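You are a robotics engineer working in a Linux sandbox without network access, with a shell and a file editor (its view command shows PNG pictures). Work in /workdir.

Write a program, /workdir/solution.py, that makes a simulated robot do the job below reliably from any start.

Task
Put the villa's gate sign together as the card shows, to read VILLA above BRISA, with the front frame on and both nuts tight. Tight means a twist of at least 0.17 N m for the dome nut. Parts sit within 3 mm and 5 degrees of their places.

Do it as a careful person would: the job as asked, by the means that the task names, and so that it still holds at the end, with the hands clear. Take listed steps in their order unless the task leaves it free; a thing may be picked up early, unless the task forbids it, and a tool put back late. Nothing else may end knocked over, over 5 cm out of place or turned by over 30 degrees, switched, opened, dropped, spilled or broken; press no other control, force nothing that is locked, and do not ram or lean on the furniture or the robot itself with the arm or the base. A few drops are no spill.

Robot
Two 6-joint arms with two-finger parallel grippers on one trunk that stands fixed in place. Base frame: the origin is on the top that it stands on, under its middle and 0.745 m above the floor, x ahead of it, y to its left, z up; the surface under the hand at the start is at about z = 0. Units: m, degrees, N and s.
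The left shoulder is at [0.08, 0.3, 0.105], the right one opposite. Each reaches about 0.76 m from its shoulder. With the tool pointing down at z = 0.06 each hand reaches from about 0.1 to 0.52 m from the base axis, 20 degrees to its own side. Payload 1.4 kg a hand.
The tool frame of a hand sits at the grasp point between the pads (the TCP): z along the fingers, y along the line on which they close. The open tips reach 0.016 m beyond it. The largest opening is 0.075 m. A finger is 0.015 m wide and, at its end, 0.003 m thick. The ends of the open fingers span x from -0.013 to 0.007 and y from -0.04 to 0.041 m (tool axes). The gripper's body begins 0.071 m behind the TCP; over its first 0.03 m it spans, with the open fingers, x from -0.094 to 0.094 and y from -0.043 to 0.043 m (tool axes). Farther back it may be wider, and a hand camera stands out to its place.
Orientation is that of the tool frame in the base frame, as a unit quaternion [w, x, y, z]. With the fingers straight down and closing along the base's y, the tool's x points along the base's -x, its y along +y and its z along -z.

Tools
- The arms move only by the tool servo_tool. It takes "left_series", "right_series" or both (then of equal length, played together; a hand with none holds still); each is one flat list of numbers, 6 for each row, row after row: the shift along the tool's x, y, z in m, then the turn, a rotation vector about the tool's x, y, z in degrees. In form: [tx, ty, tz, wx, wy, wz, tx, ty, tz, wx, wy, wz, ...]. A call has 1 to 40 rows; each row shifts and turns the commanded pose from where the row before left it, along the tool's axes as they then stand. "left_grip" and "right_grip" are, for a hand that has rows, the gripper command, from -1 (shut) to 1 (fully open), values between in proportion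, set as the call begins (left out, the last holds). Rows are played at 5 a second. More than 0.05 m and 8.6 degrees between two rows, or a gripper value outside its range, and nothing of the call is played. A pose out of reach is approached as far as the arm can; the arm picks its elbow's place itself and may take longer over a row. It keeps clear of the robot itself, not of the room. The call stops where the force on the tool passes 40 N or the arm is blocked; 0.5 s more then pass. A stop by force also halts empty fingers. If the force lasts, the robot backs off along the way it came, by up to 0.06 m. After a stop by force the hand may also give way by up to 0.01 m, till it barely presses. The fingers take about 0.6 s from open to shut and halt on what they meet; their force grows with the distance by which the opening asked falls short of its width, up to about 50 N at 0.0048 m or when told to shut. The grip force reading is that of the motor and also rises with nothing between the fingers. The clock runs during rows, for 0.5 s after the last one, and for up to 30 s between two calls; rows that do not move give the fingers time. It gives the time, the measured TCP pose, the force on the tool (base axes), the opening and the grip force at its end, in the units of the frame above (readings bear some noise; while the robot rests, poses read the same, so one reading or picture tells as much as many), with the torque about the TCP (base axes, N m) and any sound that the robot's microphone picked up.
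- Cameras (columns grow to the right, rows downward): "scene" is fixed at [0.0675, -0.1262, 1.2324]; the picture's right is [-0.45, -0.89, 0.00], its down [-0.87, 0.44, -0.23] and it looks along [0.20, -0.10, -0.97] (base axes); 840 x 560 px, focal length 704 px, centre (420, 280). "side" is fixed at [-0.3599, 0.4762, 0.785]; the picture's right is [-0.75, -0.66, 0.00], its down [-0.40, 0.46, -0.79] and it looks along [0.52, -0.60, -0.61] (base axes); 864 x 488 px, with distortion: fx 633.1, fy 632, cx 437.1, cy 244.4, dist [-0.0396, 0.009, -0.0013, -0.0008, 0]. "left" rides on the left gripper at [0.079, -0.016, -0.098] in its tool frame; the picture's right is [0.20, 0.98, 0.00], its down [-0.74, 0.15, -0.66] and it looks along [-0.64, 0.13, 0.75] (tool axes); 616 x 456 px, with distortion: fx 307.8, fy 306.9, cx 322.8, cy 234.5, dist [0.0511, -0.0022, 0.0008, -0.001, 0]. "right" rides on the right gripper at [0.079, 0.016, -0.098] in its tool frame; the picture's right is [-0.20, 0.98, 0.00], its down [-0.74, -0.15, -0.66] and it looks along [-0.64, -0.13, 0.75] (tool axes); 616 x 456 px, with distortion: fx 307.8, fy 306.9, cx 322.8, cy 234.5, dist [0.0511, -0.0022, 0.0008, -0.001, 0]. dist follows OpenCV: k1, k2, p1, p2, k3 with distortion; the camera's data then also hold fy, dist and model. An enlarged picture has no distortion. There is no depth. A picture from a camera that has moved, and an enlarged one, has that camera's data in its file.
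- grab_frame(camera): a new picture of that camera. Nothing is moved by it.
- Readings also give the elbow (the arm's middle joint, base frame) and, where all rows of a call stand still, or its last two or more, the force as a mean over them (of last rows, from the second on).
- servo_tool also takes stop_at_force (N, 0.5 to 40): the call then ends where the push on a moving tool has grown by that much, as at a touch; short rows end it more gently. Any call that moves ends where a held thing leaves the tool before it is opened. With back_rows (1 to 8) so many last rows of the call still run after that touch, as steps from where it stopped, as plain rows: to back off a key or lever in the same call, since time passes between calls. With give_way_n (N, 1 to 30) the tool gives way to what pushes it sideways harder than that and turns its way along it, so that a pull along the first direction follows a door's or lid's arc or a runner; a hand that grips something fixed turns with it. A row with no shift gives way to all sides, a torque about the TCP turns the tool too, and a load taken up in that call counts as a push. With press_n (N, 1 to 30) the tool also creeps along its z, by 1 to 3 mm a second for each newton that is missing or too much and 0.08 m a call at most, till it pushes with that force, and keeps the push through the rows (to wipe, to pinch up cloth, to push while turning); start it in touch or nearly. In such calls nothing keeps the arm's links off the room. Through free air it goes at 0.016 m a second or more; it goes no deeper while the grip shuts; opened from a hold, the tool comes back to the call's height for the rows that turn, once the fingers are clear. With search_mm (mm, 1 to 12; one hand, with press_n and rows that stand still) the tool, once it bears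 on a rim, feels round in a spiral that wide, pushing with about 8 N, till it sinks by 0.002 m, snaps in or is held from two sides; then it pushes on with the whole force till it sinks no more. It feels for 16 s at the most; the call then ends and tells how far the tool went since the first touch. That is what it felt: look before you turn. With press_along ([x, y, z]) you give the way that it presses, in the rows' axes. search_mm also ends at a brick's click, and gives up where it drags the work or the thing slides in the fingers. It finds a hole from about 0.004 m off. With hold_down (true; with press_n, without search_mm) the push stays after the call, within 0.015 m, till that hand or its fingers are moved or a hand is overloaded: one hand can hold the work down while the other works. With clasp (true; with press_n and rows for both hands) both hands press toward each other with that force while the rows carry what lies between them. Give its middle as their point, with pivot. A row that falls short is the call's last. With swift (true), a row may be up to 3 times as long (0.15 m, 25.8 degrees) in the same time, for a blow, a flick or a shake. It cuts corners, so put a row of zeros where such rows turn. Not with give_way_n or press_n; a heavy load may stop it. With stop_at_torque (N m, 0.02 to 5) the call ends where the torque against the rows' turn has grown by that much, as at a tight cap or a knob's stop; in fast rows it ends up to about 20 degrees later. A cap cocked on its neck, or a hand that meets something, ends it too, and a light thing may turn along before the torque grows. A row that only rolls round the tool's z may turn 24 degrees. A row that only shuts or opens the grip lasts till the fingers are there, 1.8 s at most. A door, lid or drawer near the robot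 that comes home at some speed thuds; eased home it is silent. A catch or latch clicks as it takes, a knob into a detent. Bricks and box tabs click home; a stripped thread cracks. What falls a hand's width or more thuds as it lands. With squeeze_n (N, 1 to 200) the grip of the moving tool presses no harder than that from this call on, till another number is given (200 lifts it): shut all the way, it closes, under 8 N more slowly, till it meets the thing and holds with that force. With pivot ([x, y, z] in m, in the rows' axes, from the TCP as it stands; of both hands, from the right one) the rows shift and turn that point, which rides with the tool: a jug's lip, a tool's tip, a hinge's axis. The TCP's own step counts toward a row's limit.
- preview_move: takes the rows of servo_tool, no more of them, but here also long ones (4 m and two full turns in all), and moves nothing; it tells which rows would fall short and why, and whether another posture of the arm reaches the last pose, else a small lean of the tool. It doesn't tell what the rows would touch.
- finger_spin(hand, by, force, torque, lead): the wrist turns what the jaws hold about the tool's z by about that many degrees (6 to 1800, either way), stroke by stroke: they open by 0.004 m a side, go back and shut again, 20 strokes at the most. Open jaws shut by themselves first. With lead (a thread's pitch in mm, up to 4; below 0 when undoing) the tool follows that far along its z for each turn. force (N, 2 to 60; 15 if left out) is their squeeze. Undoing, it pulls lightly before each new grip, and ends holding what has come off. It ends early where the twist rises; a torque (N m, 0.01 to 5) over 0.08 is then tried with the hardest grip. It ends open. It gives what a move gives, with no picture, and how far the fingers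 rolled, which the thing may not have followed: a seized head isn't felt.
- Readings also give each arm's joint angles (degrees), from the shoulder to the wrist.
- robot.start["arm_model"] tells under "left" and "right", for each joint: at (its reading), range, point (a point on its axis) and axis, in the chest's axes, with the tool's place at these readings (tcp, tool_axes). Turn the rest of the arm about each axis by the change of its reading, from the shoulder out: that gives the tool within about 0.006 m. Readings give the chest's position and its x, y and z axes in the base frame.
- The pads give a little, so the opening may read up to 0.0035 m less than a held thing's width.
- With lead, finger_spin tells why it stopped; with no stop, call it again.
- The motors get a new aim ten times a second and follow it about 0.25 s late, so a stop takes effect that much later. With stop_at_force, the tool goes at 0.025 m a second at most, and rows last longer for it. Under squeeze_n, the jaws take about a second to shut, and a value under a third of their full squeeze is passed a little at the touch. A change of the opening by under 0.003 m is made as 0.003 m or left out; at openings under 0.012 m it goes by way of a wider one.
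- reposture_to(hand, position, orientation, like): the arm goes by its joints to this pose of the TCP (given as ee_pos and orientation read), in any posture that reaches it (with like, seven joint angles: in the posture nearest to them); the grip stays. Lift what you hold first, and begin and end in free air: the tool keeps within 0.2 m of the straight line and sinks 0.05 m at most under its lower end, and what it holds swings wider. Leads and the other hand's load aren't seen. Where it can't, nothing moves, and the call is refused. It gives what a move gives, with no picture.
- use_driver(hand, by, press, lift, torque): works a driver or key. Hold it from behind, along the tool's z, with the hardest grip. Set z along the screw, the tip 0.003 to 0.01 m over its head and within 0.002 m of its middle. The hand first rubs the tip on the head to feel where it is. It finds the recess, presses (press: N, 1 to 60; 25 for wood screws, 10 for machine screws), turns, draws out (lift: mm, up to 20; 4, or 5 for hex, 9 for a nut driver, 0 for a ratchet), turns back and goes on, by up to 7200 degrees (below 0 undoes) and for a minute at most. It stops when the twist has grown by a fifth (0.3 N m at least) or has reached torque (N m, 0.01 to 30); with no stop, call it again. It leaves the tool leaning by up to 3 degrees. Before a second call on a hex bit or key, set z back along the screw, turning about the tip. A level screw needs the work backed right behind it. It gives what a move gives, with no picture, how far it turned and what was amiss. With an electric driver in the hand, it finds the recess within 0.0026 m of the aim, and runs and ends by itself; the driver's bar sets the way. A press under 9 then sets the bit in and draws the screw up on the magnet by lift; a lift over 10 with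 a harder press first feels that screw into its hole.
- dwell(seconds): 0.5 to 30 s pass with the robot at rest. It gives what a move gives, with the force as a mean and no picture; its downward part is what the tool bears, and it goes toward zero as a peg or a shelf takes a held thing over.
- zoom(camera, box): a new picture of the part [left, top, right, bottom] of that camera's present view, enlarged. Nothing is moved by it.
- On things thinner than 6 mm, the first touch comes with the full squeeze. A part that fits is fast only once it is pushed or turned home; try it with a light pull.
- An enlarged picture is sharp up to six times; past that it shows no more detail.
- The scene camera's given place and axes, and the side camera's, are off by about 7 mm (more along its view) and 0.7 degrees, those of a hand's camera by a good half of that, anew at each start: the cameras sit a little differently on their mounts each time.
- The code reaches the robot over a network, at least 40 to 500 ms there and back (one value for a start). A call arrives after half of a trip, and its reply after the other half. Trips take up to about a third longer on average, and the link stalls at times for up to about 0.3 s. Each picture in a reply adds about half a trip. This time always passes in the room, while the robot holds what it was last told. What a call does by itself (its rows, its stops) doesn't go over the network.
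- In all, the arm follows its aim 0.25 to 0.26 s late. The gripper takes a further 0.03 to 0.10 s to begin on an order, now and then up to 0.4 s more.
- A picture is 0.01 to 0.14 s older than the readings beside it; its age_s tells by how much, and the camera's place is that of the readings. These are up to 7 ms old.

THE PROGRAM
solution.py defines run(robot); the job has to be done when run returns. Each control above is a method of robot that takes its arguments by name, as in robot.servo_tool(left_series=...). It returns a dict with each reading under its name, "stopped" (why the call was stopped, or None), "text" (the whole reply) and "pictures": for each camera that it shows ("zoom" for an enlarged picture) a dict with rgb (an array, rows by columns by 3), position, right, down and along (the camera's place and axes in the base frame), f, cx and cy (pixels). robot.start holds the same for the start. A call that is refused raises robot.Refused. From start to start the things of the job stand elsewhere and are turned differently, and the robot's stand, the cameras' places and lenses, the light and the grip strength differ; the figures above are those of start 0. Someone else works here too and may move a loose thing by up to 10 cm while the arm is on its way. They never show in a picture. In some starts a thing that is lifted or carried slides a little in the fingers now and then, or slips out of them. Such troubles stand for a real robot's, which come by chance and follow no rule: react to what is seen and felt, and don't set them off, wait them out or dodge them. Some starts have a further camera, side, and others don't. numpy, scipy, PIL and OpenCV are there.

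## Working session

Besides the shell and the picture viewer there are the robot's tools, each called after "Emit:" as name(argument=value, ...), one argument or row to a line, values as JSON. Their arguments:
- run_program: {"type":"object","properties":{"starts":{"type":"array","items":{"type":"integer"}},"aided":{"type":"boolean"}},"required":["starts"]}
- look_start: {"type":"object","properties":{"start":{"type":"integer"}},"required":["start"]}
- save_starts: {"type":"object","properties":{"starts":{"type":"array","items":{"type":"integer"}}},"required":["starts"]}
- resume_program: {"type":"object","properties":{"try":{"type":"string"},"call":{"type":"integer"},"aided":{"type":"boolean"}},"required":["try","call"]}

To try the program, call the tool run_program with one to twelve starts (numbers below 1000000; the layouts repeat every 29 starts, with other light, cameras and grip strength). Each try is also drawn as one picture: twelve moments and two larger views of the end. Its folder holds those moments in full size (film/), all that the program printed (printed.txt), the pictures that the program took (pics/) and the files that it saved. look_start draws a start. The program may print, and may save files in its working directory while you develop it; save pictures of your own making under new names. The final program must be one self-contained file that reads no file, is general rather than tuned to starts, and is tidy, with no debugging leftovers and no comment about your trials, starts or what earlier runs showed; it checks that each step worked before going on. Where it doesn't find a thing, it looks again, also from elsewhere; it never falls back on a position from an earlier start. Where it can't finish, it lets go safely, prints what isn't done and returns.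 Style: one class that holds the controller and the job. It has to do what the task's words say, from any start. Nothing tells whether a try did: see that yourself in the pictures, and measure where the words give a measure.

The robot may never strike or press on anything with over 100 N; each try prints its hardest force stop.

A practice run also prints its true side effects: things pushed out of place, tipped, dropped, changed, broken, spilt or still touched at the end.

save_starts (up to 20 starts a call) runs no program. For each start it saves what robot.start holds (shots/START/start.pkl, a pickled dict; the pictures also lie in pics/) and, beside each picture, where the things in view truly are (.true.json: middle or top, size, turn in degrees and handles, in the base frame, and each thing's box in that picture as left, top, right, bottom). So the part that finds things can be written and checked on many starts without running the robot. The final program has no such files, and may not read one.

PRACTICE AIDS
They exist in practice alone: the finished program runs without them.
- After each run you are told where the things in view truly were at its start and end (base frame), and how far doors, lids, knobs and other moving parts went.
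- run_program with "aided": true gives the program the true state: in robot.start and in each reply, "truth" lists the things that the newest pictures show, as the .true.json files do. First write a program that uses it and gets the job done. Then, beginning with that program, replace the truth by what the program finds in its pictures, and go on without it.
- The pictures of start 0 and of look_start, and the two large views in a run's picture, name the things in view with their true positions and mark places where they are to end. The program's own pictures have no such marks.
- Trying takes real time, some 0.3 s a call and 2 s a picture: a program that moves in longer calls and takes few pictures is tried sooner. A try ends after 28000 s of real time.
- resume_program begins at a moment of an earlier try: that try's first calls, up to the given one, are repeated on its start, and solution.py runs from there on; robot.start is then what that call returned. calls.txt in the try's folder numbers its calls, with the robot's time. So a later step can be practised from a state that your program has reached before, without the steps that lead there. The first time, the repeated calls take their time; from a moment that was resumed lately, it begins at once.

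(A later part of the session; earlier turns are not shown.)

```bash
cd /workdir; ls; wc -l parts/*.py; sed -n 560,700p runs/059_start626498/trace.txt | cut -c1-220
```

```text
C16.npy
__pycache__
an2.py
an3.py
an4.py
an5.py
build.py
core.py
dev.py
e1.py
e2.py
e3.py
e4.py
e5.py
ed.py
ex.sh
exp
gp.pkl
kd.pkl
keep
kin.py
kin2.py
lg.py
m_fing.py
m_fing2.py
m_frame.py
m_scroll.py
m_scroll2.py
m_sign.py
m_sign2.py
m_tile.py
m_tile2.py
meas.py
mont.py
o1.txt
o2.txt
offline.py
parts
parts_ctx3
pics
plotlog.py
runs
sb.py
scv.pkl
seed.txt
shots
solution.py
start0
sv.pkl
t1.py
t10.py
t11.py
t12.py
t13.py
t14.py
t15.py
t16.py
t2.py
t3.py
t4.py
t5.py
t6.py
t7.py
t8.py
t9.py
tools_plot.py
tv.pkl
view
   136 parts/a_geom.py
   491 parts/b_vision.py
    90 parts/c_grasp.py
  1153 parts/d_class.py
    60 parts/z_debug.py
  1930 total
474 920s stroke stopped False J6 104 t6 -0.04 M [0.0, -0.02, 0.02] F [0.2, -1.3, 0.7] w 22.6
477 932s lag [-0.33 -0.47  0.63 -0.27 -0.23 -0.63] was [-0.26 -0.12  0.35 -0.01 -0.16 -0.33]
478 932s [272] sight sign moved [ 0.11 -0.08 -0.46 -0.02  0.1  -0.05] 0.75 102
479 932s [273] nut at -99.01 0.09 20.44 0.85 sign [331.25  41.21 -90.32]
481 943s stroke stopped False J6 104 t6 -0.03 M [0.02, 0.02, 0.01] F [-0.4, -1.2, 2.2] w 23.0
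484 955s lag [-0.59 -0.47  0.59  0.02 -0.12 -0.7 ] was [-0.33 -0.47  0.63 -0.27 -0.23 -0.63]
485 955s [274] sight sign moved [-0.3   0.52  0.51  0.1  -0.03  0.1 ] 0.75 101
486 955s [275] nut at -98.99 0.17 19.88 0.79 sign [331.78  41.52 -90.22]
487 958s lag [-0.45 -0.55  0.87 -0.41  0.05 -0.86] was [-0.59 -0.47  0.59  0.02 -0.12 -0.7 ]
488 958s [276] sight sign moved [ 0.03 -0.16 -0.17 -0.04  0.05 -0.04] 0.74 103
488 958s hover 0: miss 0.48 [-0.02  0.48 -0.74 -0.12 -0.17  0.26]
490 969s stroke stopped False J6 104 t6 0.02 M [-0.1, -0.04, 0.03] F [0.2, -0.2, 0.1] w 22.6
493 980s lag [-0.39 -0.37  0.74 -0.35 -0.1  -0.83] was [-0.52 -0.51  0.73 -0.2  -0.03 -0.78]
494 980s [277] sight sign moved [ 0.37 -0.55 -0.08 -0.04 -0.03 -0.08] 0.77 106
495 980s [278] nut at -99.10 0.08 19.16 0.81 sign [331.07  41.11 -90.34]
497 990s ODD {} stopped in row 23 (left hand): the torque grew by the amount asked; the commanded pose is now the measured one
497 990s stroke stopped True J6 38 t6 -0.07 M [-0.04, -0.07, -0.06] F [0.1, 0.9, -0.1] w 23.0
499 999s lag [-0.21  0.34  0.25 -0.55 -0.32  0.24] was [-0.39 -0.37  0.74 -0.35 -0.1  -0.83]
500 999s [279] sight sign moved [-0.19 -0.28 -0.02  0.02  0.06  0.12] 0.75 103
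501 999s [280] nut at -99.09 0.22 18.72 0.81 sign [330.79  41.3  -90.22]
502 1001s lag [-0.16  0.49  0.22 -0.54 -0.43  0.4 ] was [-0.21  0.34  0.25 -0.55 -0.32  0.24]
503 1001s [281] sight sign moved [ 0.18  0.05 -0.22 -0.    0.07 -0.09] 0.71 99
503 1001s hover 0: miss 0.53 [ 0.46  0.27 -0.73  0.1   0.21 -0.2 ]
505 1006s tighten J6 -102.0 t6 0.05 - 0.00 M [0.02, -0.02, 0.08] F [-0.5, 0.2, 0.1] sign [330.84  41.12 -90.31]
506 1007s tighten J6 -100.8 t6 0.21 - 0.00 M [0.01, 0.33, 0.16] F [0.8, -0.8, -0.3] sign [330.84  41.12 -90.31]
507 1007s [282] sight sign moved [-0.62  0.    0.07  0.08  0.03  0.01] 0.77 105
508 1009s tighten J6 -98.3 t6 0.11 - 0.00 M [0.05, 0.11, 0.16] F [-1.1, -0.2, -0.4] sign [330.84  41.74 -90.3 ]
509 1010s tighten J6 -96.9 t6 0.17 - 0.00 M [0.02, 0.25, 0.21] F [-1.1, -0.2, 0.0] sign [330.84  41.74 -90.3 ]
510 1011s tighten J6 -94.8 t6 0.24 - 0.00 M [0.06, 0.21, 0.22] F [0.1, -0.9, 1.0] sign [330.84  41.74 -90.3 ]
511 1011s [283] sight sign moved [ 0.1  -0.23 -0.15 -0.07  0.08 -0.08] 0.77 108
512 1013s tighten J6 -92.5 t6 0.26 - 0.00 M [0.04, 0.33, 0.23] F [0.7, 0.1, 0.5] sign [330.61  41.64 -90.39]
513 1013s [284] sight sign moved [-0.32  0.12 -0.07  0.01 -0.05 -0.01] 0.74 104
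514 1015s tighten J6 -90.6 t6 0.19 - 0.00 M [0.02, 0.3, 0.17] F [0.6, 0.3, -0.1] sign [330.74  41.95 -90.39]
515 1016s tighten J6 -88.3 t6 0.14 - 0.00 M [0.03, 0.33, 0.07] F [0.9, -1.3, 0.8] sign [330.74  41.95 -90.39]
516 1018s tighten J6 -85.7 t6 0.08 - 0.00 M [0.03, 0.3, 0.05] F [0.7, 0.1, 0.3] sign [330.74  41.95 -90.39]
517 1019s tighten J6 -83.7 t6 0.02 - 0.00 M [0.09, 0.24, 0.0] F [0.4, 0.0, 0.4] sign [330.74  41.95 -90.39]
518 1020s tighten J6 -81.4 t6 -0.01 - 0.00 M [0.03, 0.32, -0.07] F [1.0, -0.6, 1.2] sign [330.74  41.95 -90.39]
519 1022s tighten J6 -79.5 t6 0.05 - 0.00 M [0.09, 0.31, -0.02] F [1.4, -0.5, 1.3] sign [330.74  41.95 -90.39]
520 1023s tighten J6 -77.9 t6 0.10 - 0.00 M [0.02, 0.14, 0.1] F [1.0, 1.3, 0.2] sign [330.74  41.95 -90.39]
521 1024s tighten J6 -77.2 t6 0.26 - 0.00 M [0.13, 0.17, 0.22] F [0.8, -0.9, 0.2] sign [330.74  41.95 -90.39]
522 1024s [285] sight sign moved [ 0.84 -0.21  0.06  0.21  0.02 -0.19] 0.76 120
523 1026s tighten J6 -75.5 t6 0.39 - 0.00 M [0.09, 0.3, 0.3] F [1.6, -1.6, -0.4] sign [330.52  41.12 -90.58]
524 1026s [286] sight sign moved [-0.08 -0.05 -0.4  -0.02  0.17 -0.07] 0.79 127
525 1028s tighten J6 -74.1 t6 0.33 - 0.00 M [0.1, 0.32, 0.36] F [-0.6, 0.4, -0.1] sign [330.47  41.19 -90.65]
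526 1028s [287] sight sign moved [ 0.06  0.02 -0.15  0.03  0.    0.01] 0.77 127
527 1030s tighten J6 -72.2 t6 0.40 - 0.00 M [0.14, 0.12, 0.38] F [0.6, -0.5, -0.4] sign [330.48  41.13 -90.64]
528 1030s [288] sight sign moved [ 0.05 -0.06  0.    0.01 -0.1   0.02] 0.78 130
529 1031s tighten J6 -70.7 t6 0.41 - 0.00 M [0.11, 0.26, 0.41] F [0.3, 0.3, 0.7] sign [330.42  41.09 -90.62]
531 1036s == nut None at [571. 141.   0.   0.] left cost 3.0 grasp 25.5 0.0 to 1
531 1036s routes left [ -13.   56.   35.   84.   88. -101.] worst 0
532 1036s routes left [ -13.   56.   35.   84.   88. -101.] worst 0
534 1040s lag [-0.22  0.77 -1.61  8.43 -0.29 -0.35] was [-0.18  0.42  0.24 -0.55 -0.37  0.32]
535 1040s upright 0.55 34 toppled 0.68 41 tilt 93 odds 0.80
535 1040s [290] seen nut None [571.8  150.01 -12.22   0.     0.   -54.3 ] share 0.68 41 letter 1.00 1.00
536 1040s [291] sight nut moved [ 0.36 -0.59  0.14  0.    0.   -0.  ] 0.84 53
537 1045s lag [-0.14  1.98 -1.92 -3.27 -0.2   0.11] was [-0.25  0.25  0.25 -0.25 -0.25 -0.25]
538 1045s [292] sight nut moved [-2.04  0.37  0.08  0.   -0.   -0.  ] 0.71 44
538 1045s hover 15: miss 17.84 [-3.41 17.51 -4.26 -3.35 -0.84 -0.24]
539 1048s lag [-0.27  2.43 -2.03 -5.08 -0.25  0.1 ] was [-0.19  1.   -0.5  -1.   -0.22 -0.07]
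540 1048s [293] sight nut moved [-1.53 -0.39  0.15  0.    0.   -0.  ] 0.73 46
540 1048s hover 15: miss 21.10 [-6.04 20.22 -4.7  -4.08 -0.92 -0.25]
541 1050s lag [-0.45  2.78 -2.29 -5.79 -0.24  0.04] was [-0.23  1.72 -1.25 -1.75 -0.24  0.01]
542 1050s [294] sight nut moved [ 0.02 -0.42  0.12  0.    0.   -0.  ] 0.81 52
542 1050s hover 15: miss 21.00 [-6.94 19.82 -3.82 -3.91 -0.91 -0.25]
543 1053s lag [-0.33  2.94 -2.41 -5.85 -0.15  0.28] was [-0.34  2.25 -1.77 -2.5  -0.24  0.03]
544 1053s [295] sight nut moved [-0.6  -0.66  0.14  0.    0.   -0.  ] 0.73 45
544 1053s hover 15: miss 16.08 [-4.61 15.41 -2.38 -3.19 -0.85 -0.24]
545 1055s lag [-0.47  2.15 -1.01 -6.8  -0.36  0.02] was [-0.34  2.59 -2.09 -3.25 -0.19  0.16]
546 1055s [296] sight nut moved [ 1.85 -0.66  0.19  0.    0.   -0.  ] 0.84 52
546 1055s hover 15: miss 13.87 [-3.95 13.29 -0.99 -2.87 -0.5   0.  ]
547 1058s lag [-0.49  3.06 -2.51 -6.22 -0.37 -0.01] was [-0.4   2.37 -1.55 -3.5  -0.27  0.09]
548 1058s [297] sight nut moved [-1.78  0.37  0.16  0.   -0.    0.  ] 0.81 50
548 1058s hover 15: miss 13.44 [-3.53 12.96 -1.05 -2.95 -0.59  0.  ]
549 1061s lag [-0.39  2.92 -2.3  -6.35 -0.06  0.08] was [-0.45  2.71 -2.03 -3.5  -0.32  0.04]
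550 1061s [298] sight nut moved [-0.22 -0.1  -0.09 -0.   -0.    0.  ] 0.87 54
550 1061s hover 15: miss 13.44 [-3.6  12.95 -0.17 -2.78 -0.93  0.02]
551 1063s lag [-0.54  2.58 -1.38 -7.24 -0.58 -0.06] was [-0.42  2.82 -2.16 -3.5  -0.19  0.06]
552 1063s [299] sight nut moved [ 1.04 -0.15  0.17  0.   -0.   -0.  ] 0.77 48
552 1063s hover 15: miss 14.74 [-3.11 14.41 -1.56 -3.19 -0.35 -0.01]
552 1063s SETBACK the hand does not settle over its goal
553 1066s ODD {'left hand out of reach, approached as far as the arm can': 'row 7 (row 7: joint 4 at its end (1 is at the shoulder); short by 0.004 m and 0.0 degrees)'} None
553 1066s routes left [142.  15.  72.  82.  90.   0.] worst 0
554 1066s ODD {'left hand would fall short': 'row 2, 4, 13, 27, 36 (row 2: joint 4 at its end (1 is at the shoulder); short by 0.022 m a'} None
555 1066s ODD {'left hand would fall short': 'row 2, 4, 13, 24, 35 (row 2: joint 4 at its end (1 is at the shoulder); short by 0.022 m a'} None
556 1066s ODD {'left hand would fall short': 'row 2, 4, 9, 16, 26, 36 (row 2: joint 4 at its end (1 is at the shoulder); short by 0.022 '} None
557 1066s ODD {'left hand would fall short': 'row 2, 4, 13, 24, 32 (row 2: joint 4 at its end (1 is at the shoulder); short by 0.022 m a'} None
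558 1066s ODD {'left hand would fall short': 'row 2, 4, 8, 16, 26 (row 2: joint 4 at its end (1 is at the shoulder); short by 0.022 m an'} None
559 1066s ODD {'left hand would fall short': 'row 2, 4, 13, 22, 34 (row 2: joint 4 at its end (1 is at the shoulder); short by 0.022 m a'} None
559 1066s retrace 13
560 1068s ODD {'left hand out of reach, approached as far as the arm can': 'row 2 (row 2: joint 4 at its end (1 is at the shoulder); short by 0.014 m and 2.0 degrees)'} None
560 1068s SETBACK the left arm was stopped: left hand out of reach, approached as far as the arm can
560 1068s routes left [142.  15.  72.  82.  90.   0.] worst 0
561 1068s ODD {'left hand would fall short': 'row 2, 4, 11, 16, 26, 38 (row 2: joint 4 at its end (1 is at the shoulder); short by 0.022'} None
562 1068s ODD {'left hand would fall short': 'row 2, 4, 12, 22, 29, 36 (row 2: joint 4 at its end (1 is at the shoulder); short by 0.022'} None
563 1068s ODD {'left hand would fall short': 'row 2, 4, 7, 16, 32 (row 2: joint 4 at its end (1 is at the shoulder); short by 0.022 m an'} None
564 1068s ODD {'left hand would fall short': 'row 2, 4, 12, 23, 32 (row 2: joint 4 at its end (1 is at the shoulder); short by 0.022 m a'} None
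565 1068s ODD {'left hand would fall short': 'row 2, 4, 7, 16, 32 (row 2: joint 4 at its end (1 is at the shoulder); short by 0.022 m an'} None
566 1068s ODD {'left hand would fall short': 'row 2, 4, 12, 19, 26, 34 (row 2: joint 4 at its end (1 is at the shoulder); short by 0.022'} None
566 1068s retrace 13
567 1071s ODD {'left hand out of reach, approached as far as the arm can': 'row 2 (row 2: joint 4 at its end (1 is at the shoulder); short by 0.015 m and 2.0 degrees)'} None
567 1071s SETBACK the left arm was stopped: left hand out of reach, approached as far as the arm can
567 1071s routes left [142.  15.  72.  82.  90.   0.] worst 0
568 1071s ODD {'left hand would fall short': 'row 2, 4, 12, 17, 24, 34 (row 2: joint 4 at its end (1 is at the shoulder); short by 0.012'} None
569 1071s ODD {'left hand would fall short': 'row 2, 4, 12, 17, 24, 34 (row 2: joint 4 at its end (1 is at the shoulder); short by 0.011'} None
570 1071s ODD {'left hand would fall short': 'row 2, 4, 7, 14, 23, 35 (row 2: joint 4 at its end (1 is at the shoulder); short by 0.011 '} None
571 1071s ODD {'left hand would fall short': 'row 2, 4, 13, 23, 30 (row 2: joint 4 at its end (1 is at the shoulder); short by 0.012 m a'} None
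572 1071s ODD {'left hand would fall short': 'row 2, 4, 7, 15, 24, 35 (row 2: joint 4 at its end (1 is at the shoulder); short by 0.012 '} None
573 1071s ODD {'left hand would fall short': 'row 2, 4, 13, 24, 32 (row 2: joint 4 at its end (1 is at the shoulder); short by 0.011 m a'} None
573 1071s retrace 13
574 1073s ODD {'left hand out of reach, approached as far as the arm can': 'row 2 (row 2: joint 4 at its end (1 is at the shoulder); short by 0.014 m and 2.0 degrees)'} None
574 1073s SETBACK the left arm was stopped: left hand out of reach, approached as far as the arm can
574 1073s routes left [142.  15.  72.  82.  90.   0.] worst 0
575 1073s ODD {'left hand would fall short': 'row 2, 4, 13, 21, 30 (row 2: joint 4 at its end (1 is at the shoulder); short by 0.012 m a'} None
576 1073s ODD {'left hand would fall short': 'row 2, 4, 13, 21, 30 (row 2: joint 4 at its end (1 is at the shoulder); short by 0.012 m a'} None
577 1073s ODD {'left hand would fall short': 'row 2, 4, 8, 16, 26 (row 2: joint 4 at its end (1 is at the shoulder); short by 0.012 m an'} None
578 1073s ODD {'left hand would fall short': 'row 2, 4, 13, 21, 29 (row 2: joint 4 at its end (1 is at the shoulder); short by 0.012 m a'} None
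579 1073s ODD {'left hand would fall short': 'row 2, 4, 8, 16, 27 (row 2: joint 4 at its end (1 is at the shoulder); short by 0.012 m an'} None
580 1073s ODD {'left hand would fall short': 'row 2, 4, 13, 21, 27, 34 (row 2: joint 4 at its end (1 is at the shoulder); short by 0.012'} None
580 1073s retrace 13
581 1076s ODD {'left hand out of reach, approached as far as the arm can': 'row 2 (row 2: joint 4 at its end (1 is at the shoulder); short by 0.015 m and 2.0 degrees)'} None
581 1076s SETBACK the left arm was stopped: left hand out of reach, approached as far as the arm can
581 1076s routes left [142.  15.  72.  82.  90.   0.] worst 0
582 1076s ODD {'left hand would fall short': 'row 2, 4, 12, 17, 26, 36 (row 2: joint 4 at its end (1 is at the shoulder); short by 0.011'} None
583 1076s ODD {'left hand would fall short': 'row 2, 4, 12, 17, 25, 32 (row 2: joint 4 at its end (1 is at the shoulder); short by 0.011'} None
584 1076s ODD {'left hand would fall short': 'row 2, 4, 11, 19, 30 (row 2: joint 4 at its end (1 is at the shoulder); short by 0.011 m a'} None
585 1076s ODD {'left hand would fall short': 'row 2, 4, 12, 16, 24, 32 (row 2: joint 4 at its end (1 is at the shoulder); short by 0.011'} None
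586 1076s ODD {'left hand would fall short': 'row 2, 4, 11, 16, 27 (row 2: joint 4 at its end (1 is at the shoulder); short by 0.011 m a'} None
587 1076s ODD {'left hand would fall short': 'row 2, 4, 12, 16, 24, 30 (row 2: joint 4 at its end (1 is at the shoulder); short by 0.011'} None
587 1076s retrace 13
588 1078s ODD {'left hand out of reach, approached as far as the arm can': 'row 1 (row 1: joint 4 at its end (1 is at the shoulder); short by 0.005 m and 1.0 degrees)'} None
588 1078s SETBACK the left arm was stopped: left hand out of reach, approached as far as the arm can
588 1078s routes left [142.  15.  72.  82.  90.   0.] worst 0
589 1078s ODD {'left hand would fall short': 'row 2, 4, 13, 21, 27, 36 (row 2: joint 4 at its end (1 is at the shoulder); short by 0.011'} None
590 1078s ODD {'left hand would fall short': 'row 2, 4, 13, 18, 25, 35 (row 2: joint 4 at its end (1 is at the shoulder); short by 0.011'} None
591 1078s ODD {'left hand would fall short': 'row 2, 4, 10, 18, 30 (row 2: joint 4 at its end (1 is at the shoulder); short by 0.011 m a'} None
592 1078s ODD {'left hand would fall short': 'row 2, 4, 13, 18, 25, 32 (row 2: joint 4 at its end (1 is at the shoulder); short by 0.011'} None
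593 1078s ODD {'left hand would fall short': 'row 2, 4, 10, 19, 30 (row 2: joint 4 at its end (1 is at the shoulder); short by 0.011 m a'} None
594 1078s ODD {'left hand would fall short': 'row 2, 4, 13, 18, 25, 35 (row 2: joint 4 at its end (1 is at the shoulder); short by 0.011'} None
594 1078s retrace 12
595 1081s ODD {'left hand out of reach, approached as far as the arm can': 'row 2 (row 2: joint 4 at its end (1 is at the shoulder); short by 0.007 m and 2.0 degrees)'} None
595 1081s SETBACK the left arm was stopped: left hand out of reach, approached as far as the arm can
```

```bash
cd /workdir; cat parts/d_class.py
```

```text
# ---------------------------------------------------------------- the controller

# Doubt about an arm before it has seen anything: joint zeros, place of its base, place of its fingertips.
ARM_DOUBT = np.r_[np.full(6, 1.5 * DEG), 12, 12, 4, 0.8 * DEG, 0.8 * DEG, DEG, 1, 1, 1]
ODD = 25  # squared standard deviations beyond which a sighting is not believed
# Every joint ends a move coming from the side of RUN_UP, so that friction and backlash always leave the same lag.
RUN_UP = np.array([1.2, -1.2, -1.6, 2.4, 1.2, 1.2]) * DEG
FRICTION = np.sign(RUN_UP) * 0.25 * DEG
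LIFTING = np.array([False, True, True, True, False, False])
PARKED = np.array([142, 15, 72, 82, 90, 0]) * DEG
RAISED = np.array([0, 0, 90, 83, 90, 0]) * DEG
LOOKOUTS = [(swing, -100) for swing in (100, 55, 10, -35, -70)] + [(swing, 90) for swing in (-65, -25, 15, 55, 95)]
UNITS = np.array([1000, 1000, 1000, DEG, DEG, DEG])


class GateSign:
    """A step that goes wrong, is refused or has no solution raises; the job then lets go, surveys and carries on."""

    def __init__(self, robot):
        self.robot, self.reading = robot, dict(robot.start)
        self.troubles = RuntimeError, ValueError, LookupError, cv2.error, robot.Refused
        self.lens = dict(robot.start["pictures"])
        self.mount = {hand: inverse(self.read_pose(hand)) @ camera_pose(self.lens[hand]) for hand in SIDE}
        self.errors = {hand: np.zeros(len(ARM_DOUBT)) for hand in SIDE}
        self.doubt = {hand: np.diag(ARM_DOUBT ** 2) for hand in SIDE}
        self.aim = {hand: self.joints(hand) for hand in SIDE}
        self.lag = {hand: np.zeros(6) for hand in SIDE}
        self.trail = dict.fromkeys(SIDE)
        self.calibrated, self.oriented, self.parked = set(), set(), set()
        self.feet = dict.fromkeys(SIDE, np.zeros(2))
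        self.fixtures = robot_heights(self.feet)
        self.scenery = np.full_like(self.fixtures, np.nan)
        self.sign, self.rest, self.loose, self.held = None, None, [], None
        self.sign_found, self.frame_lifted = False, False
        self.tiles, self.framed, self.nuts = {}, False, {}
        self.ground, self.avoided, self.surveys = [], [], 0

    # ---- readings and the model of each arm

    def call(self, tool, **arguments):
        reply = getattr(self.robot, tool)(**arguments)
        self.reading.update(reply)
        self.count = getattr(self, "count", 0) + 1  #D
        self.odd(reply)  #D
        return reply

    def read_pose(self, hand):
        w, x, y, z = self.reading[hand + "_orientation"]
        return pose(Rotation.from_quat([x, y, z, w]).as_matrix(), np.multiply(self.reading[hand + "_ee_pos"], 1000))

    def joints(self, hand):
        q = solve(hand, self.read_pose(hand))
        if np.isnan(q).any():
            q = np.delete(self.reading[hand + "_joint angles"], 2) * DEG
            if hand == "left":
                q = q * (-1, 1, 1, 1, -1, -1) + (0, 0, 0, 0, np.pi, 0)
        return q

    def opening(self, hand):
        return self.reading[hand + "_grip_width"] * 1000

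    def true_pose(self, hand, q, errors=None):
        e = self.errors[hand] if errors is None else errors
        base = arm_base(hand) @ to_pose(e[..., 6:12]) @ inverse(arm_base(hand))
        return base @ forward(hand, q + e[..., :6]) @ pose(p=e[..., 12:])

    def joints_for(self, hand, T):
        e = self.errors[hand]
        base = arm_base(hand) @ inverse(to_pose(e[6:12])) @ inverse(arm_base(hand))
        return solve(hand, base @ T @ pose(p=-e[12:])) - e[:6]

    def tool(self, hand):
        return self.true_pose(hand, self.joints(hand))

    def corrected(self, hand, errors, doubt, q, relative, mapped):
        """An arm's errors and doubt after it has seen a flat-lying part of the map, and how surprising that sight was.

        The part's place on the table is left out if it is too surprising, for then the part has been moved.
        """
        steps = np.diag(ARM_DOUBT) * 1e-3
        tools = self.true_pose(hand, q, errors + np.vstack([0 * ARM_DOUBT, steps]))
        miss = to_vector(inverse(mapped) @ tools @ relative)
        J = (miss[1:] - miss[0]).T / np.diag(steps)
        noise = np.diag(np.array([4, 4, 0.6, 0.35 * DEG, 0.35 * DEG, DEG]) ** 2)
        for rows in ([2, 3, 4], [0, 1, 5]):
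            spread = np.linalg.inv(J[rows] @ doubt @ J[rows].T + noise[np.ix_(rows, rows)])
            surprise = min(miss[0, rows] @ spread @ miss[0, rows], ODD)
            if surprise == ODD:
                break
            gain = doubt @ J[rows].T @ spread
            change = -gain @ miss[0, rows]
            errors, doubt = errors + change, doubt - gain @ J[rows] @ doubt
            miss[0] += J @ change
        return errors, doubt, surprise

    def learn(self, hand, sightings):
        """Makes the arm's model anew from a few sightings, of which any one may be of a part that has been moved."""
        trials = []
        for first in range(len(sightings)):
            errors, doubt, total = np.r_[np.zeros(6), self.feet[hand], np.zeros(7)], np.diag(ARM_DOUBT ** 2), 0
            for sighting in sightings[first:] + sightings[:first]:
                errors, doubt, surprise = self.corrected(hand, errors, doubt, *sighting)
                total += surprise
            trials.append((total, errors, doubt))
        self.trace(f"bearings {hand} {np.round([trial[0] for trial in trials])}")  #D
        _, self.errors[hand], self.doubt[hand] = min(trials, key=lambda trial: trial[0])

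    # ---- moving

    def rows(self, hand, path):
        poses = forward(hand, np.vstack([self.aim[hand], path]))
        return to_vector(inverse(poses[:-1]) @ poses[1:]) / UNITS

    def play(self, hand, path, **options):
        """Leads the arm's command from where it is through joint postures. Tells whether a torque stop ended it."""
        rows = self.rows(hand, np.vstack([path, path[-1]]))
        self.parked.discard(hand)
        for chunk in np.array_split(rows, (len(rows) + 39) // 40):
            reply = self.call("servo_tool", **{hand + "_series": chunk.ravel().tolist()}, **options)
            stopped = reply["stopped"] or next((key for key in reply if "out of reach" in key), None)
            if stopped:
                self.aim[hand] = self.joints(hand)
                if "left the tool" in stopped:
                    self.held = None
                if "stop_at_torque" in options and "torque" in stopped:
                    return True
                raise RuntimeError(f"the {hand} arm was stopped: {stopped}")
        self.aim[hand] = path[-1]
        return False

    def allowed(self, hand, stations, then=np.zeros((0, 6))):
        """Whether the robot would go through stations and on to further postures without coming too near itself."""
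        path = self.densify(hand, [self.aim[hand], *stations], 12)
        path = np.vstack([path[np.unique(np.linspace(0, len(path) - 1, 39 - len(then)).round().astype(int))], then])
        if np.isnan(path).any():
            return False
        reply = self.call("preview_move", **{hand + "_series": self.rows(hand, path).ravel().tolist()})
        return not any("fall short" in key for key in reply)

    def densify(self, hand, stations, step):
        """Postures along straight joint paths after the first station, at most step mm apart, slow at both ends."""
        fine = np.vstack([np.linspace(a, b, 40) for a, b in zip(stations, stations[1:])])
        poses = forward(hand, fine)
        shifts, turns = np.linalg.norm(to_vector(inverse(poses[:-1]) @ poses[1:]).reshape(-1, 2, 3), axis=2).T
        length = np.r_[0, np.cumsum(np.maximum(shifts, turns * step / (7 * DEG)) + 1e-9)]
        count = int(length[-1] / step) + 1
        paces = np.ones(count) if count < 3 else np.r_[0.35, 0.7, np.ones(count - 1), 0.7, 0.35]
        marks = np.cumsum(paces) / paces.sum() * length[-1]
        return np.stack([np.interp(marks, length, column) for column in fine.T], 1)

    def posture(self, hand, T):
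        q = self.joints_for(hand, T)
        if leeway(q) < 0.5 * DEG:
            raise RuntimeError(f"a pose is out of the {hand} arm's reach")
        return q

    def arrive(self, hand, stations, step, trust, **options):
        """Goes through stations to a last one, by way of the run-up, and notes how far the joints stay behind."""
        goal = stations[-1]
        start = np.clip(goal + RUN_UP, JOINT_LOW, JOINT_HIGH)
        path = self.densify(hand, [self.aim[hand], *stations[:-1], start], step)
        self.play(hand, np.vstack([path, goal + np.outer((1, 0.6, 0.25, 0), start - goal)]), **options)
        self.trace(f"lag {np.round((goal - self.joints(hand)) / DEG, 2)} was {np.round(self.lag[hand] / DEG, 2)}")  #D
        change = np.clip(goal - self.joints(hand) - self.lag[hand], -1.5 * DEG, 1.5 * DEG)
        self.lag[hand] = np.clip(self.lag[hand] + trust * change, -3.5 * DEG, 3.5 * DEG)

    def steer(self, hand, target):
        """A short move through free air to a true tool pose."""
        self.arrive(hand, [self.posture(hand, target) + self.lag[hand]], 12, 0.5)

    def sink(self, hand, target):
        """Goes straight down to a true tool pose, or until something holds the soft arm up. Returns the height left."""
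        goal = self.posture(hand, target)
        reverses = (goal - self.joints(hand)) * RUN_UP > 0
        goal = np.where(LIFTING, goal + self.lag[hand] + 2 * FRICTION * reverses, self.aim[hand] + FRICTION)
        self.play(hand, self.densify(hand, [np.where(LIFTING, self.aim[hand], goal), goal], 4))
        self.trace(f"sunk to {v6(inverse(target) @ self.tool(hand))}")  #D
        return self.height_over(hand, target)

    def nudge(self, hand, *shifts):
        """Shifts the command by each of a few small offsets from where it is now."""
        change = [self.posture(hand, pose(p=offset) @ self.tool(hand)) - self.joints(hand) for offset in shifts]
        self.play(hand, self.aim[hand] + np.array(change))

    def tip_height(self, hand):
        return apply(self.tool(hand), [(0, 0, TIP)])[0, 2]

    def height_over(self, hand, target):
        return self.tip_height(hand) - apply(target, [(0, 0, TIP)])[0, 2]

    def miss(self, hand, target, lever):
        """How far the fingertips, or what they hold at a lever's length, are from a target. Height counts for less."""
        here, there = self.tool(hand) @ shift(z=TIP), target @ shift(z=TIP)
        tilt_x, tilt_y, yaw = to_vector(here @ inverse(there))[3:]
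        x, y, z = here[:3, 3] - there[:3, 3]
        return max(np.hypot(x, y), abs(z) / 2.5, lever * abs(yaw), lever * np.hypot(tilt_x, tilt_y) / 2)

    @staticmethod
    def jaws(hand, opening):
        return {} if opening is None else {hand + "_grip": float(opening / 37.5 - 1)}

    def grip(self, hand, opening, rows=3, squeeze=200):
        self.call("servo_tool", **{hand + "_series": [0.0] * 6 * rows}, **self.jaws(hand, opening), squeeze_n=squeeze)

    def room(self, hand, q, heights, points):
        """The least spare height under the hand and the forearm in each posture."""
        _, fore, wrist, _ = links(hand, q + self.errors[hand][:6])
        arm = np.concatenate([apply(fore, FOREARM_BODY), apply(wrist, WRIST_BODY)], -2)
        gripper = apply(self.true_pose(hand, q), points)
        return np.minimum(headroom(heights, gripper, HAND_MARGIN), headroom(heights, arm, 10))

    def routes(self, hand, goal, opening=None):
        """A few routes to a posture, as lists of stations: first the lowest that keep the hand and its load clear."""
        heights, now = self.heights([self.held], 12), self.joints(hand)
        points = hand_points(max(self.opening(hand), opening or 0), self.opening(hand))
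        routes = []
        for rises in sorted(product((0, 0.15, 0.35, 0.65, 1), repeat=2), key=sum):
            stations = [q + rise * (RAISED - q) * (0, 1, 1, 1, 1, 0) for q, rise in zip((now, goal + RUN_UP), rises)]
            stations.append(goal)
            path = self.densify(hand, [now] + stations, 8)
            spare = self.room(hand, path, heights, points)
            if self.held:
                load = apply(self.true_pose(hand, path) @ self.held["hold"], UNDERSIDE[self.held["kind"]])
                spare = np.minimum(spare, headroom(heights, load))
            routes.append((np.maximum(12 - spare, 0).sum(), stations))
        routes.sort(key=lambda route: route[0])
        self.trace(f"routes {hand} {np.round(goal / DEG)} worst {routes[0][0]:.0f}")  #D
        return [stations for cost, stations in routes[:6] if cost <= 1.5 * routes[0][0] + 20]

    def travel(self, hand, goal, opening=None):
        """A long move. Where the robot allows no route, the arm first goes back along its last one.

        The command drifts with every call, so before and after a long move it is reckoned from the readings.
        """
        for trail in (self.trail[hand], None):
            self.aim[hand] = self.joints(hand)
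            routes = self.routes(hand, goal, opening)
            route = next((route for route in routes if self.allowed(hand, route)), None)
            if route or trail is None:
                break
            back = trail[np.abs(trail - self.aim[hand]).max(1).argmin()::-1]
            self.trace(f"retrace {len(back)}")  #D
            self.play(hand, self.densify(hand, [self.aim[hand], *back], 24))
        route = route or routes[0]
        self.trail[hand] = np.vstack([self.aim[hand], self.densify(hand, [self.aim[hand], *route], 24)])
        self.arrive(hand, route, 24 if self.held else 36, 1, **self.jaws(hand, opening))
        self.aim[hand], self.lag[hand] = self.joints(hand) - FRICTION, -FRICTION

    def park(self, hand):
        if hand not in self.parked:
            self.travel(hand, PARKED * (SIDE[hand], 1, 1, 1, 1, 1), 75)
            self.parked.add(hand)

    def swing(self, hand, degrees, roll=0):
        """Holds the hand high up, turned to its own side."""
        self.travel(hand, RAISED + np.array([degrees, 0, 0, 0, 0, roll]) * SIDE[hand] * DEG, 75)

    def take_turn(self, hand):
        for other in SIDE:
            if other != hand:
                self.park(other)

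    @staticmethod
    def above(T, height):
        """A tool pose lifted straight up at first, and then along the tool's axis."""
        return shift(z=min(height, 18)) @ T @ shift(z=-max(height - 18, 0))

    def rise(self, hand, lift=HOVER):
        """Lifts the hand off its work, as far as it reaches."""
        goals = self.joints_for(hand, np.array([self.above(self.tool(hand), z) for z in np.linspace(0, lift, 6)]))
        goals = goals[np.logical_and.accumulate(leeway(goals) > 0)]
        if len(goals) > 1:
            offset = np.where(LIFTING, self.lag[hand] + 2 * FRICTION, self.aim[hand] - self.joints(hand))
            self.play(hand, np.vstack([goals[0], self.densify(hand, list(goals), 10)]) + offset)

    # ---- looking

    def eye(self, camera):
        return self.tool(camera) @ self.mount[camera] if camera in SIDE else camera_pose(self.lens[camera])
< truncated lines 282-886 >
... DEG, 1.3 * DEG)).all())
        self.framed = seated
        self.loose = [other for other in self.loose if other is not part or not seated]
        return seated

    def wrench(self, end, yaw, z):
        """Tool poses with the fingertips round a stud at a height."""
        return self.sign["pose"] @ flat(STUD_X * end, 0, yaw, z) @ DOWN @ shift(z=-TIP)

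    def stroke(self, hand, end):
        """The widest clockwise arc about a stud that a hand can follow, as a list of turns."""
        yaws = np.arange(0, -720, -7) * DEG
        q = self.joints_for(hand, self.wrench(end, yaws, NUT_SEAT + 8))
        fine = leeway(q) > 12 * DEG
        fine[fine] = self.room(hand, q[fine], self.surroundings(), hand_points(44, 25)) > 6
        return max(np.split(yaws, np.flatnonzero(~fine)), key=len)[1:]

    def twist(self, hand, end, angles, **options):
        """Turns the hand about a stud through angles, following the thread. Tells whether a torque stop ended it."""
        axis = self.sign["pose"] @ shift(STUD_X * end)
        path = self.joints_for(hand, axis @ flat(0, 0, angles, angles / (2 * np.pi)) @ inverse(axis) @ self.tool(hand))
        path = path[np.logical_and.accumulate(leeway(path) > DEG)]
        return len(path) > 0 and self.play(hand, path + self.aim[hand] - self.joints(hand), **options)

    def touch_stud(self, hand, place, tolerance):
        """Presses the held nut lightly down at a place over a stud. Returns how high the fingertips then are."""
        self.hold_over(hand, place, 4, tolerance, 12)
        self.sink(hand, self.tool_for(shift(z=-5.5) @ place))
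        return self.tip_height(hand)

    def start_nut(self, hand, end, _):
        """Sets the held nut on its stud and gives it a first turn.

        The nut's face first feels the stud's top, beside a finger so that it cannot swivel. That tells how far along
        the camera's line of sight the nut really is, and it shows afterward whether it has dropped onto the thread.
        """
        part, yaws = self.held, self.stroke(hand, end)
        place = flat(STUD_X * end, 0, yaws[0] - yaw_of(inverse(part["hold"]) @ DOWN), STUD_TOP)
        self.carry(hand, place)
        self.hold_over(hand, place, 16, 3, 12)
        top = self.touch_stud(hand, shift(-7.5 * np.sin(yaws[0]), 7.5 * np.cos(yaws[0])) @ place, 1.2)
        nut = self.tool(hand) @ part["hold"]
        ray, error = (nut - self.eye(hand))[:3, 3], np.clip(self.on_sign(hand)[2, 3] - STUD_TOP + 0.3, -2.5, 2.5)
        part["hold"] = inverse(self.tool(hand)) @ pose(p=-ray * error / ray[2]) @ nut
        self.trace(f"depth error {error:.2f}")  #D
        for k, radius in enumerate([0, 0] + [1] * 3 + [2] * 5):
            self.rise(hand, 6)
            drop = top - self.touch_stud(hand, shift(radius * np.cos(2.4 * k), radius * np.sin(2.4 * k)) @ place, 0.5)
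            self.trace(f"drop {drop:.2f}")  #D
            if drop > 1.4:
                break
        else:
            raise RuntimeError("the nut does not go onto its stud")
        self.held, self.nuts[end] = None, False
        self.loose = [other for other in self.loose if other is not part]
        self.twist(hand, end, yaws[1:] - yaws[0], stop_at_torque=0.15)
        self.grip(hand, 44)
        self.wind(hand, end)

    def nut_height(self, hand, end, guess):
        """Measures how high the nut sits on its stud."""
        T = self.sign["pose"] @ shift(STUD_X * end, 0, guess)
        view = self.look(hand, apply(T, [(0, 0, FACE["nut"])])[0], 26)
        T, share, _ = locate(view, nut_edges, T, 4, (0.4, 0.4, 3, 0.01, 0.01, 0.01))
        x, y, z = (inverse(self.sign["pose"]) @ T)[:3, 3]
        self.note(f"nut at {x:.2f} {y:.2f} {z:.2f} {share:.2f} sign {v6(self.sign['pose'])[[0, 1, 5]]}", view, [(nut_edges, T)])  #D
        if share < 0.4 or np.hypot(x - STUD_X * end, y) > 3:
            del self.nuts[end]
            raise RuntimeError("the nut is not on its stud")
        return z

    def wind(self, hand, end):
        """Winds a nut down its stud stroke by stroke, with open fingers on each way back, and pulls it tight."""
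        yaws, heights, idle, stopped = self.stroke(hand, end), [STUD_TOP - 2.5], [0.05], False
        for _ in range(8 + round(2200 * DEG / np.ptp(yaws))):
            def goal():
                return self.wrench(end, yaws[0], heights[-1] + 4)

            def look():
                self.sight(hand, self.sign, 5)

            back = self.joints_for(hand, self.wrench(end, yaws[::-2], heights[-1] + 12))
            back = back[back[:, 5] < self.joints(hand)[5]]
            self.arrive(hand, list(back + self.lag[hand]) + [self.posture(hand, goal()) + self.lag[hand]], 12, 1)
            look()
            heights.append(self.nut_height(hand, end, heights[-1] - 0.5))
            if self.miss(hand, goal(), 12) > 1.2:
                self.hover(hand, goal, 0, 1.2, look, 12)
            seated = heights[-1] < NUT_SEAT + 2.5 and (stopped or heights[-1] > heights[-2] - 0.12)
            self.grip(hand, 0, 6, 200 if seated else 15)
            if seated:
                self.nuts[end] = self.tighten(hand, end, np.clip(np.median(idle), 0, 0.25))
            else:
                stopped = self.twist(hand, end, yaws[1:] - yaws[0], stop_at_torque=0.15)
                idle += [] if stopped else [self.torque(hand)]
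                self.trace(f"stroke stopped {stopped} J6 {self.joints(hand)[5] / DEG:.0f} t6 {self.torque(hand):.2f} M {self.reading[hand + '_wrist_torque']} F {self.reading[hand + '_force']} w {self.opening(hand):.1f}")  #D
            self.grip(hand, 44)
            if self.nuts[end]:
                return self.rise(hand)
        raise RuntimeError("the nut does not get tight")

    def torque(self, hand):
        """The twist about the wrist's last axis, where the friction of the other joints does not enter."""
        wrist = self.read_pose(hand) @ inverse(FLANGE)
        lever = (self.read_pose(hand) - wrist)[:3, 3] / 1000
        return -(self.reading[hand + "_wrist_torque"] + np.cross(lever, self.reading[hand + "_force"])) @ wrist[:3, 0]

    def tighten(self, hand, end, friction):
        """Turns in small steps until the twist is well over what is asked, or turns the sign or slips the fingers."""
        before, twists = yaw_of(self.sign["pose"]), [0]
        for _ in range(30):
            self.twist(hand, end, np.array([-2, -2]) * DEG)
            twists.append(self.torque(hand) - friction)
            self.trace(f"tighten J6 {self.joints(hand)[5] / DEG:.1f} t6 {self.torque(hand):.2f} - {friction:.2f} M {self.reading[hand + '_wrist_torque']} F {self.reading[hand + '_force']} sign {v6(self.sign['pose'])[[0, 1, 5]]}")  #D
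            if np.mean(twists[-2:]) > TIGHT:
                return True
            if twists[-1] > 0.2:
                self.sight(hand, self.sign, 5)
                if np.sin(before - yaw_of(self.sign["pose"])) > 2 * DEG:
                    return True
        return bool(np.convolve(twists, np.ones(4) / 4).max() > 0.75 * TIGHT)

    def resume_nut(self, end):
        """Comes back to a nut that is on its stud but not yet tight."""
        hand = max(SIDE, key=lambda hand: len(self.stroke(hand, end)))
        self.take_turn(hand)
        self.travel(hand, self.posture(hand, self.wrench(end, self.stroke(hand, end)[0], STUD_TOP + HOVER)), 44)
        self.sight(hand, self.sign, 25)
        self.wind(hand, end)

    # ---- the order of work

    def jobs(self):
        """What may be mounted next: (part, places on the sign, the step, the step's argument, extra cost by hand)."""
        if len(self.tiles) < 10:
            return [(part, [self.slot_pose(slot)], self.lay_tile, slot, dict.fromkeys(SIDE, self.slot_cost(slot)))
                    for slot in self.open_slots() for part in self.loose if part["letter"] == WORDS[slot[0]][slot[1]]]
        if not self.framed:
            return [(part, flat(0, 0, np.array([0, np.pi]), BOSS_TOP), self.fit_frame, None, dict.fromkeys(SIDE, 0))
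                    for part in self.loose if part["kind"] == "frame"]
        for part in self.loose:
            if part["kind"] == "toppled nut":
                angle = 60 * DEG if part["tilt"] < 105 * DEG else min(part["tilt"] - 90 * DEG, 86 * DEG)
                tipped = shift(z=BELLY) @ turn(1, -angle) @ shift(z=-BELLY)
                places = inverse(self.sign["pose"]) @ self.stages(part, self.heights([part]))[::7] @ tipped
                return [(part, places, None, None, dict.fromkeys(SIDE, 0))]
        strokes = {(hand, end): len(self.stroke(hand, end)) for hand in SIDE for end in (1, -1)}
        return [(part, flat(STUD_X * end, 0, np.arange(0, 360, 15) * DEG, STUD_TOP), self.start_nut, end,
                 {hand: 300 / strokes[hand, end] - 10 if strokes[hand, end] > 9 else np.inf for hand in SIDE})
                for part in self.loose if part["kind"] == "nut" for end in (1, -1) if end not in self.nuts]

    def stray(self, part):
        """Whether a loose tile or nut lies on the sign, where it is in the way."""
        x, y, _ = (inverse(self.sign["pose"]) @ part["pose"])[:3, 3]
        return part["kind"] != "frame" and abs(x) < 115 and abs(y) < 72 and part["pose"][2, 3] > 2

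    @staticmethod
    def clearing(parts):
        """Jobs that only move parts to a free place on the table."""
        return [(part, [np.eye(4)], None, None, dict.fromkeys(SIDE, np.inf)) for part in parts]

    def best_move(self, jobs, cramped=False):
        """The cheapest move that serves one of the jobs, with the way to finish it, if there is any."""
        moves, detours = [], []
        for part, places, finish, where, extra in jobs:
            goals, heights = self.sign["pose"] @ np.array(places), self.heights([part], 0 if cramped else 2)
            heights -= np.minimum(0.3 * heights, 4 * cramped)
            move, picks, ends = self.plan(part, goals, heights, extra)
            moves.append((move, part, finish, where))
            least = min(cost.min() for cost in picks.values())
            detours.append((least, (part, goals, heights, picks, ends), finish, where))
        for least, problem, finish, where in sorted(detours, key=lambda item: item[0]):
            if least + 11 < min(move[0] for move, *_ in moves):
                moves.append((self.detour(*problem), problem[0], finish, where))
        return min((item for item in moves if np.isfinite(item[0][0])), key=lambda item: item[0][0], default=None)

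    def next_move(self):
        """The best move that the present step of the job allows.

        Where none leaves the hand room to spare, a cramped one is tried: the soft arm just stops on what it meets.
        Failing that, a neighbour of a wanted part is moved out of the way.
        """
        jobs = self.clearing(filter(self.stray, self.loose)) or self.jobs()
        neighbours = [part for part in self.loose for wanted, *_ in jobs
                      if 0 < gap(part["pose"], wanted["pose"]) < RADIUS[part["kind"]] + RADIUS[wanted["kind"]] + 15]
        move = self.best_move(jobs) or self.best_move(jobs, True) or self.best_move(self.clearing(neighbours), True)
        if not move:
            missing = ", ".join(self.missing())
            raise RuntimeError(f"not found: {missing}" if missing else "no part is within reach")
        return move

    def advance(self):
        """Makes the next move. A grasp or a place that has failed counts as costlier from then on."""
        self.sign["pose"] = self.sign["mapped"]
        for end, tight in self.nuts.items():
            if not tight:
                return self.resume_nut(end)
        move, part, finish, where = self.next_move()
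        hand, grasp, target, final = move[1:]
        self.note(f"== {part['kind']} {part['letter']} at {np.round(v6(part['pose'])[[0, 1, 2, 5]])} {hand} cost {move[0]:.1f} grasp {grasp['width']} {grasp['cost']:.1f} to {where if final and finish != self.fit_frame else np.round(v6(target)[[0, 1, 5]])}", loud=True)  #D
        self.take_turn(hand)
        tool = part["pose"] @ grasp["tool"]
        if not any(other == hand and np.allclose(tool, T) for other, T, _ in self.avoided):
            self.avoided.append((hand, tool, self.penalty(hand, tool)))
            if self.avoided[-1][2]:
                self.trace(f"penalty {self.avoided[-1][2]}")  #D
                return
        self.avoided.append((hand, tool, 25))
        self.pick(hand, part, grasp)
        if not self.held:
            return
        self.avoided[-1] = hand, target @ grasp["tool"], 8
        if final and finish:
            finish(hand, where, inverse(self.sign["mapped"]) @ target)
        else:
            self.set_down(hand, target)
        self.avoided.pop()

    def let_go(self):
        """Sets down whatever is held and lifts both hands clear."""
        for _ in range(3):
            with suppress(*self.troubles):
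                if self.held:
                    self.put_aside(self.held["hand"])
        if self.held:
            hand = self.held["hand"]
            with suppress(*self.troubles):
                load = apply(self.tool(hand) @ self.held["hold"], UNDERSIDE[self.held["kind"]])
                self.sink(hand, shift(z=-max(headroom(self.heights([self.held]), load), 0)) @ self.tool(hand))
            with suppress(*self.troubles):
                self.release(hand, 12)
        for hand in SIDE:
            with suppress(*self.troubles):
                if self.tip_height(hand) < HOVER:
                    if self.reading[hand + "_finger_force"] > 5:
                        self.grip(hand, min(self.opening(hand) + 12, 75))
                    self.rise(hand)

    def undone(self):
        tiles, tight = len(self.tiles), sum(self.nuts.values())
        return ([f"{10 - tiles} tiles"] * (tiles < 10) + ["the frame"] * (not self.framed)
                + [f"{2 - tight} nuts"] * (tight < 2))

    def run(self):
        """Works on until the job is done, or until many moves and setbacks have brought no headway."""
        best, idle, surveyed = 0, 0, False
        while self.undone() and idle < 100:
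            try:
                (self.advance if surveyed else self.survey)()
                idle, surveyed = idle + 1, True
            except self.troubles as trouble:
                print("Setback:", trouble)
                self.note(f"SETBACK {trouble}")  #D
                self.trace(__import__("traceback").format_exc()) if not isinstance(trouble, RuntimeError) else 0  #D
                idle, surveyed = idle + 5, False
                self.let_go()
            mounted = len(self.tiles) + self.framed + len(self.nuts) + sum(self.nuts.values())
            if mounted > best:
                best, idle = mounted, 0
        for hand in SIDE:
            with suppress(*self.troubles):
                self.park(hand)
        undone = ", ".join(self.undone())
        print(f"Not done: {undone}" if undone else "The sign is together and both nuts are tight.")


def run(robot):
    GateSign(robot).run()
```

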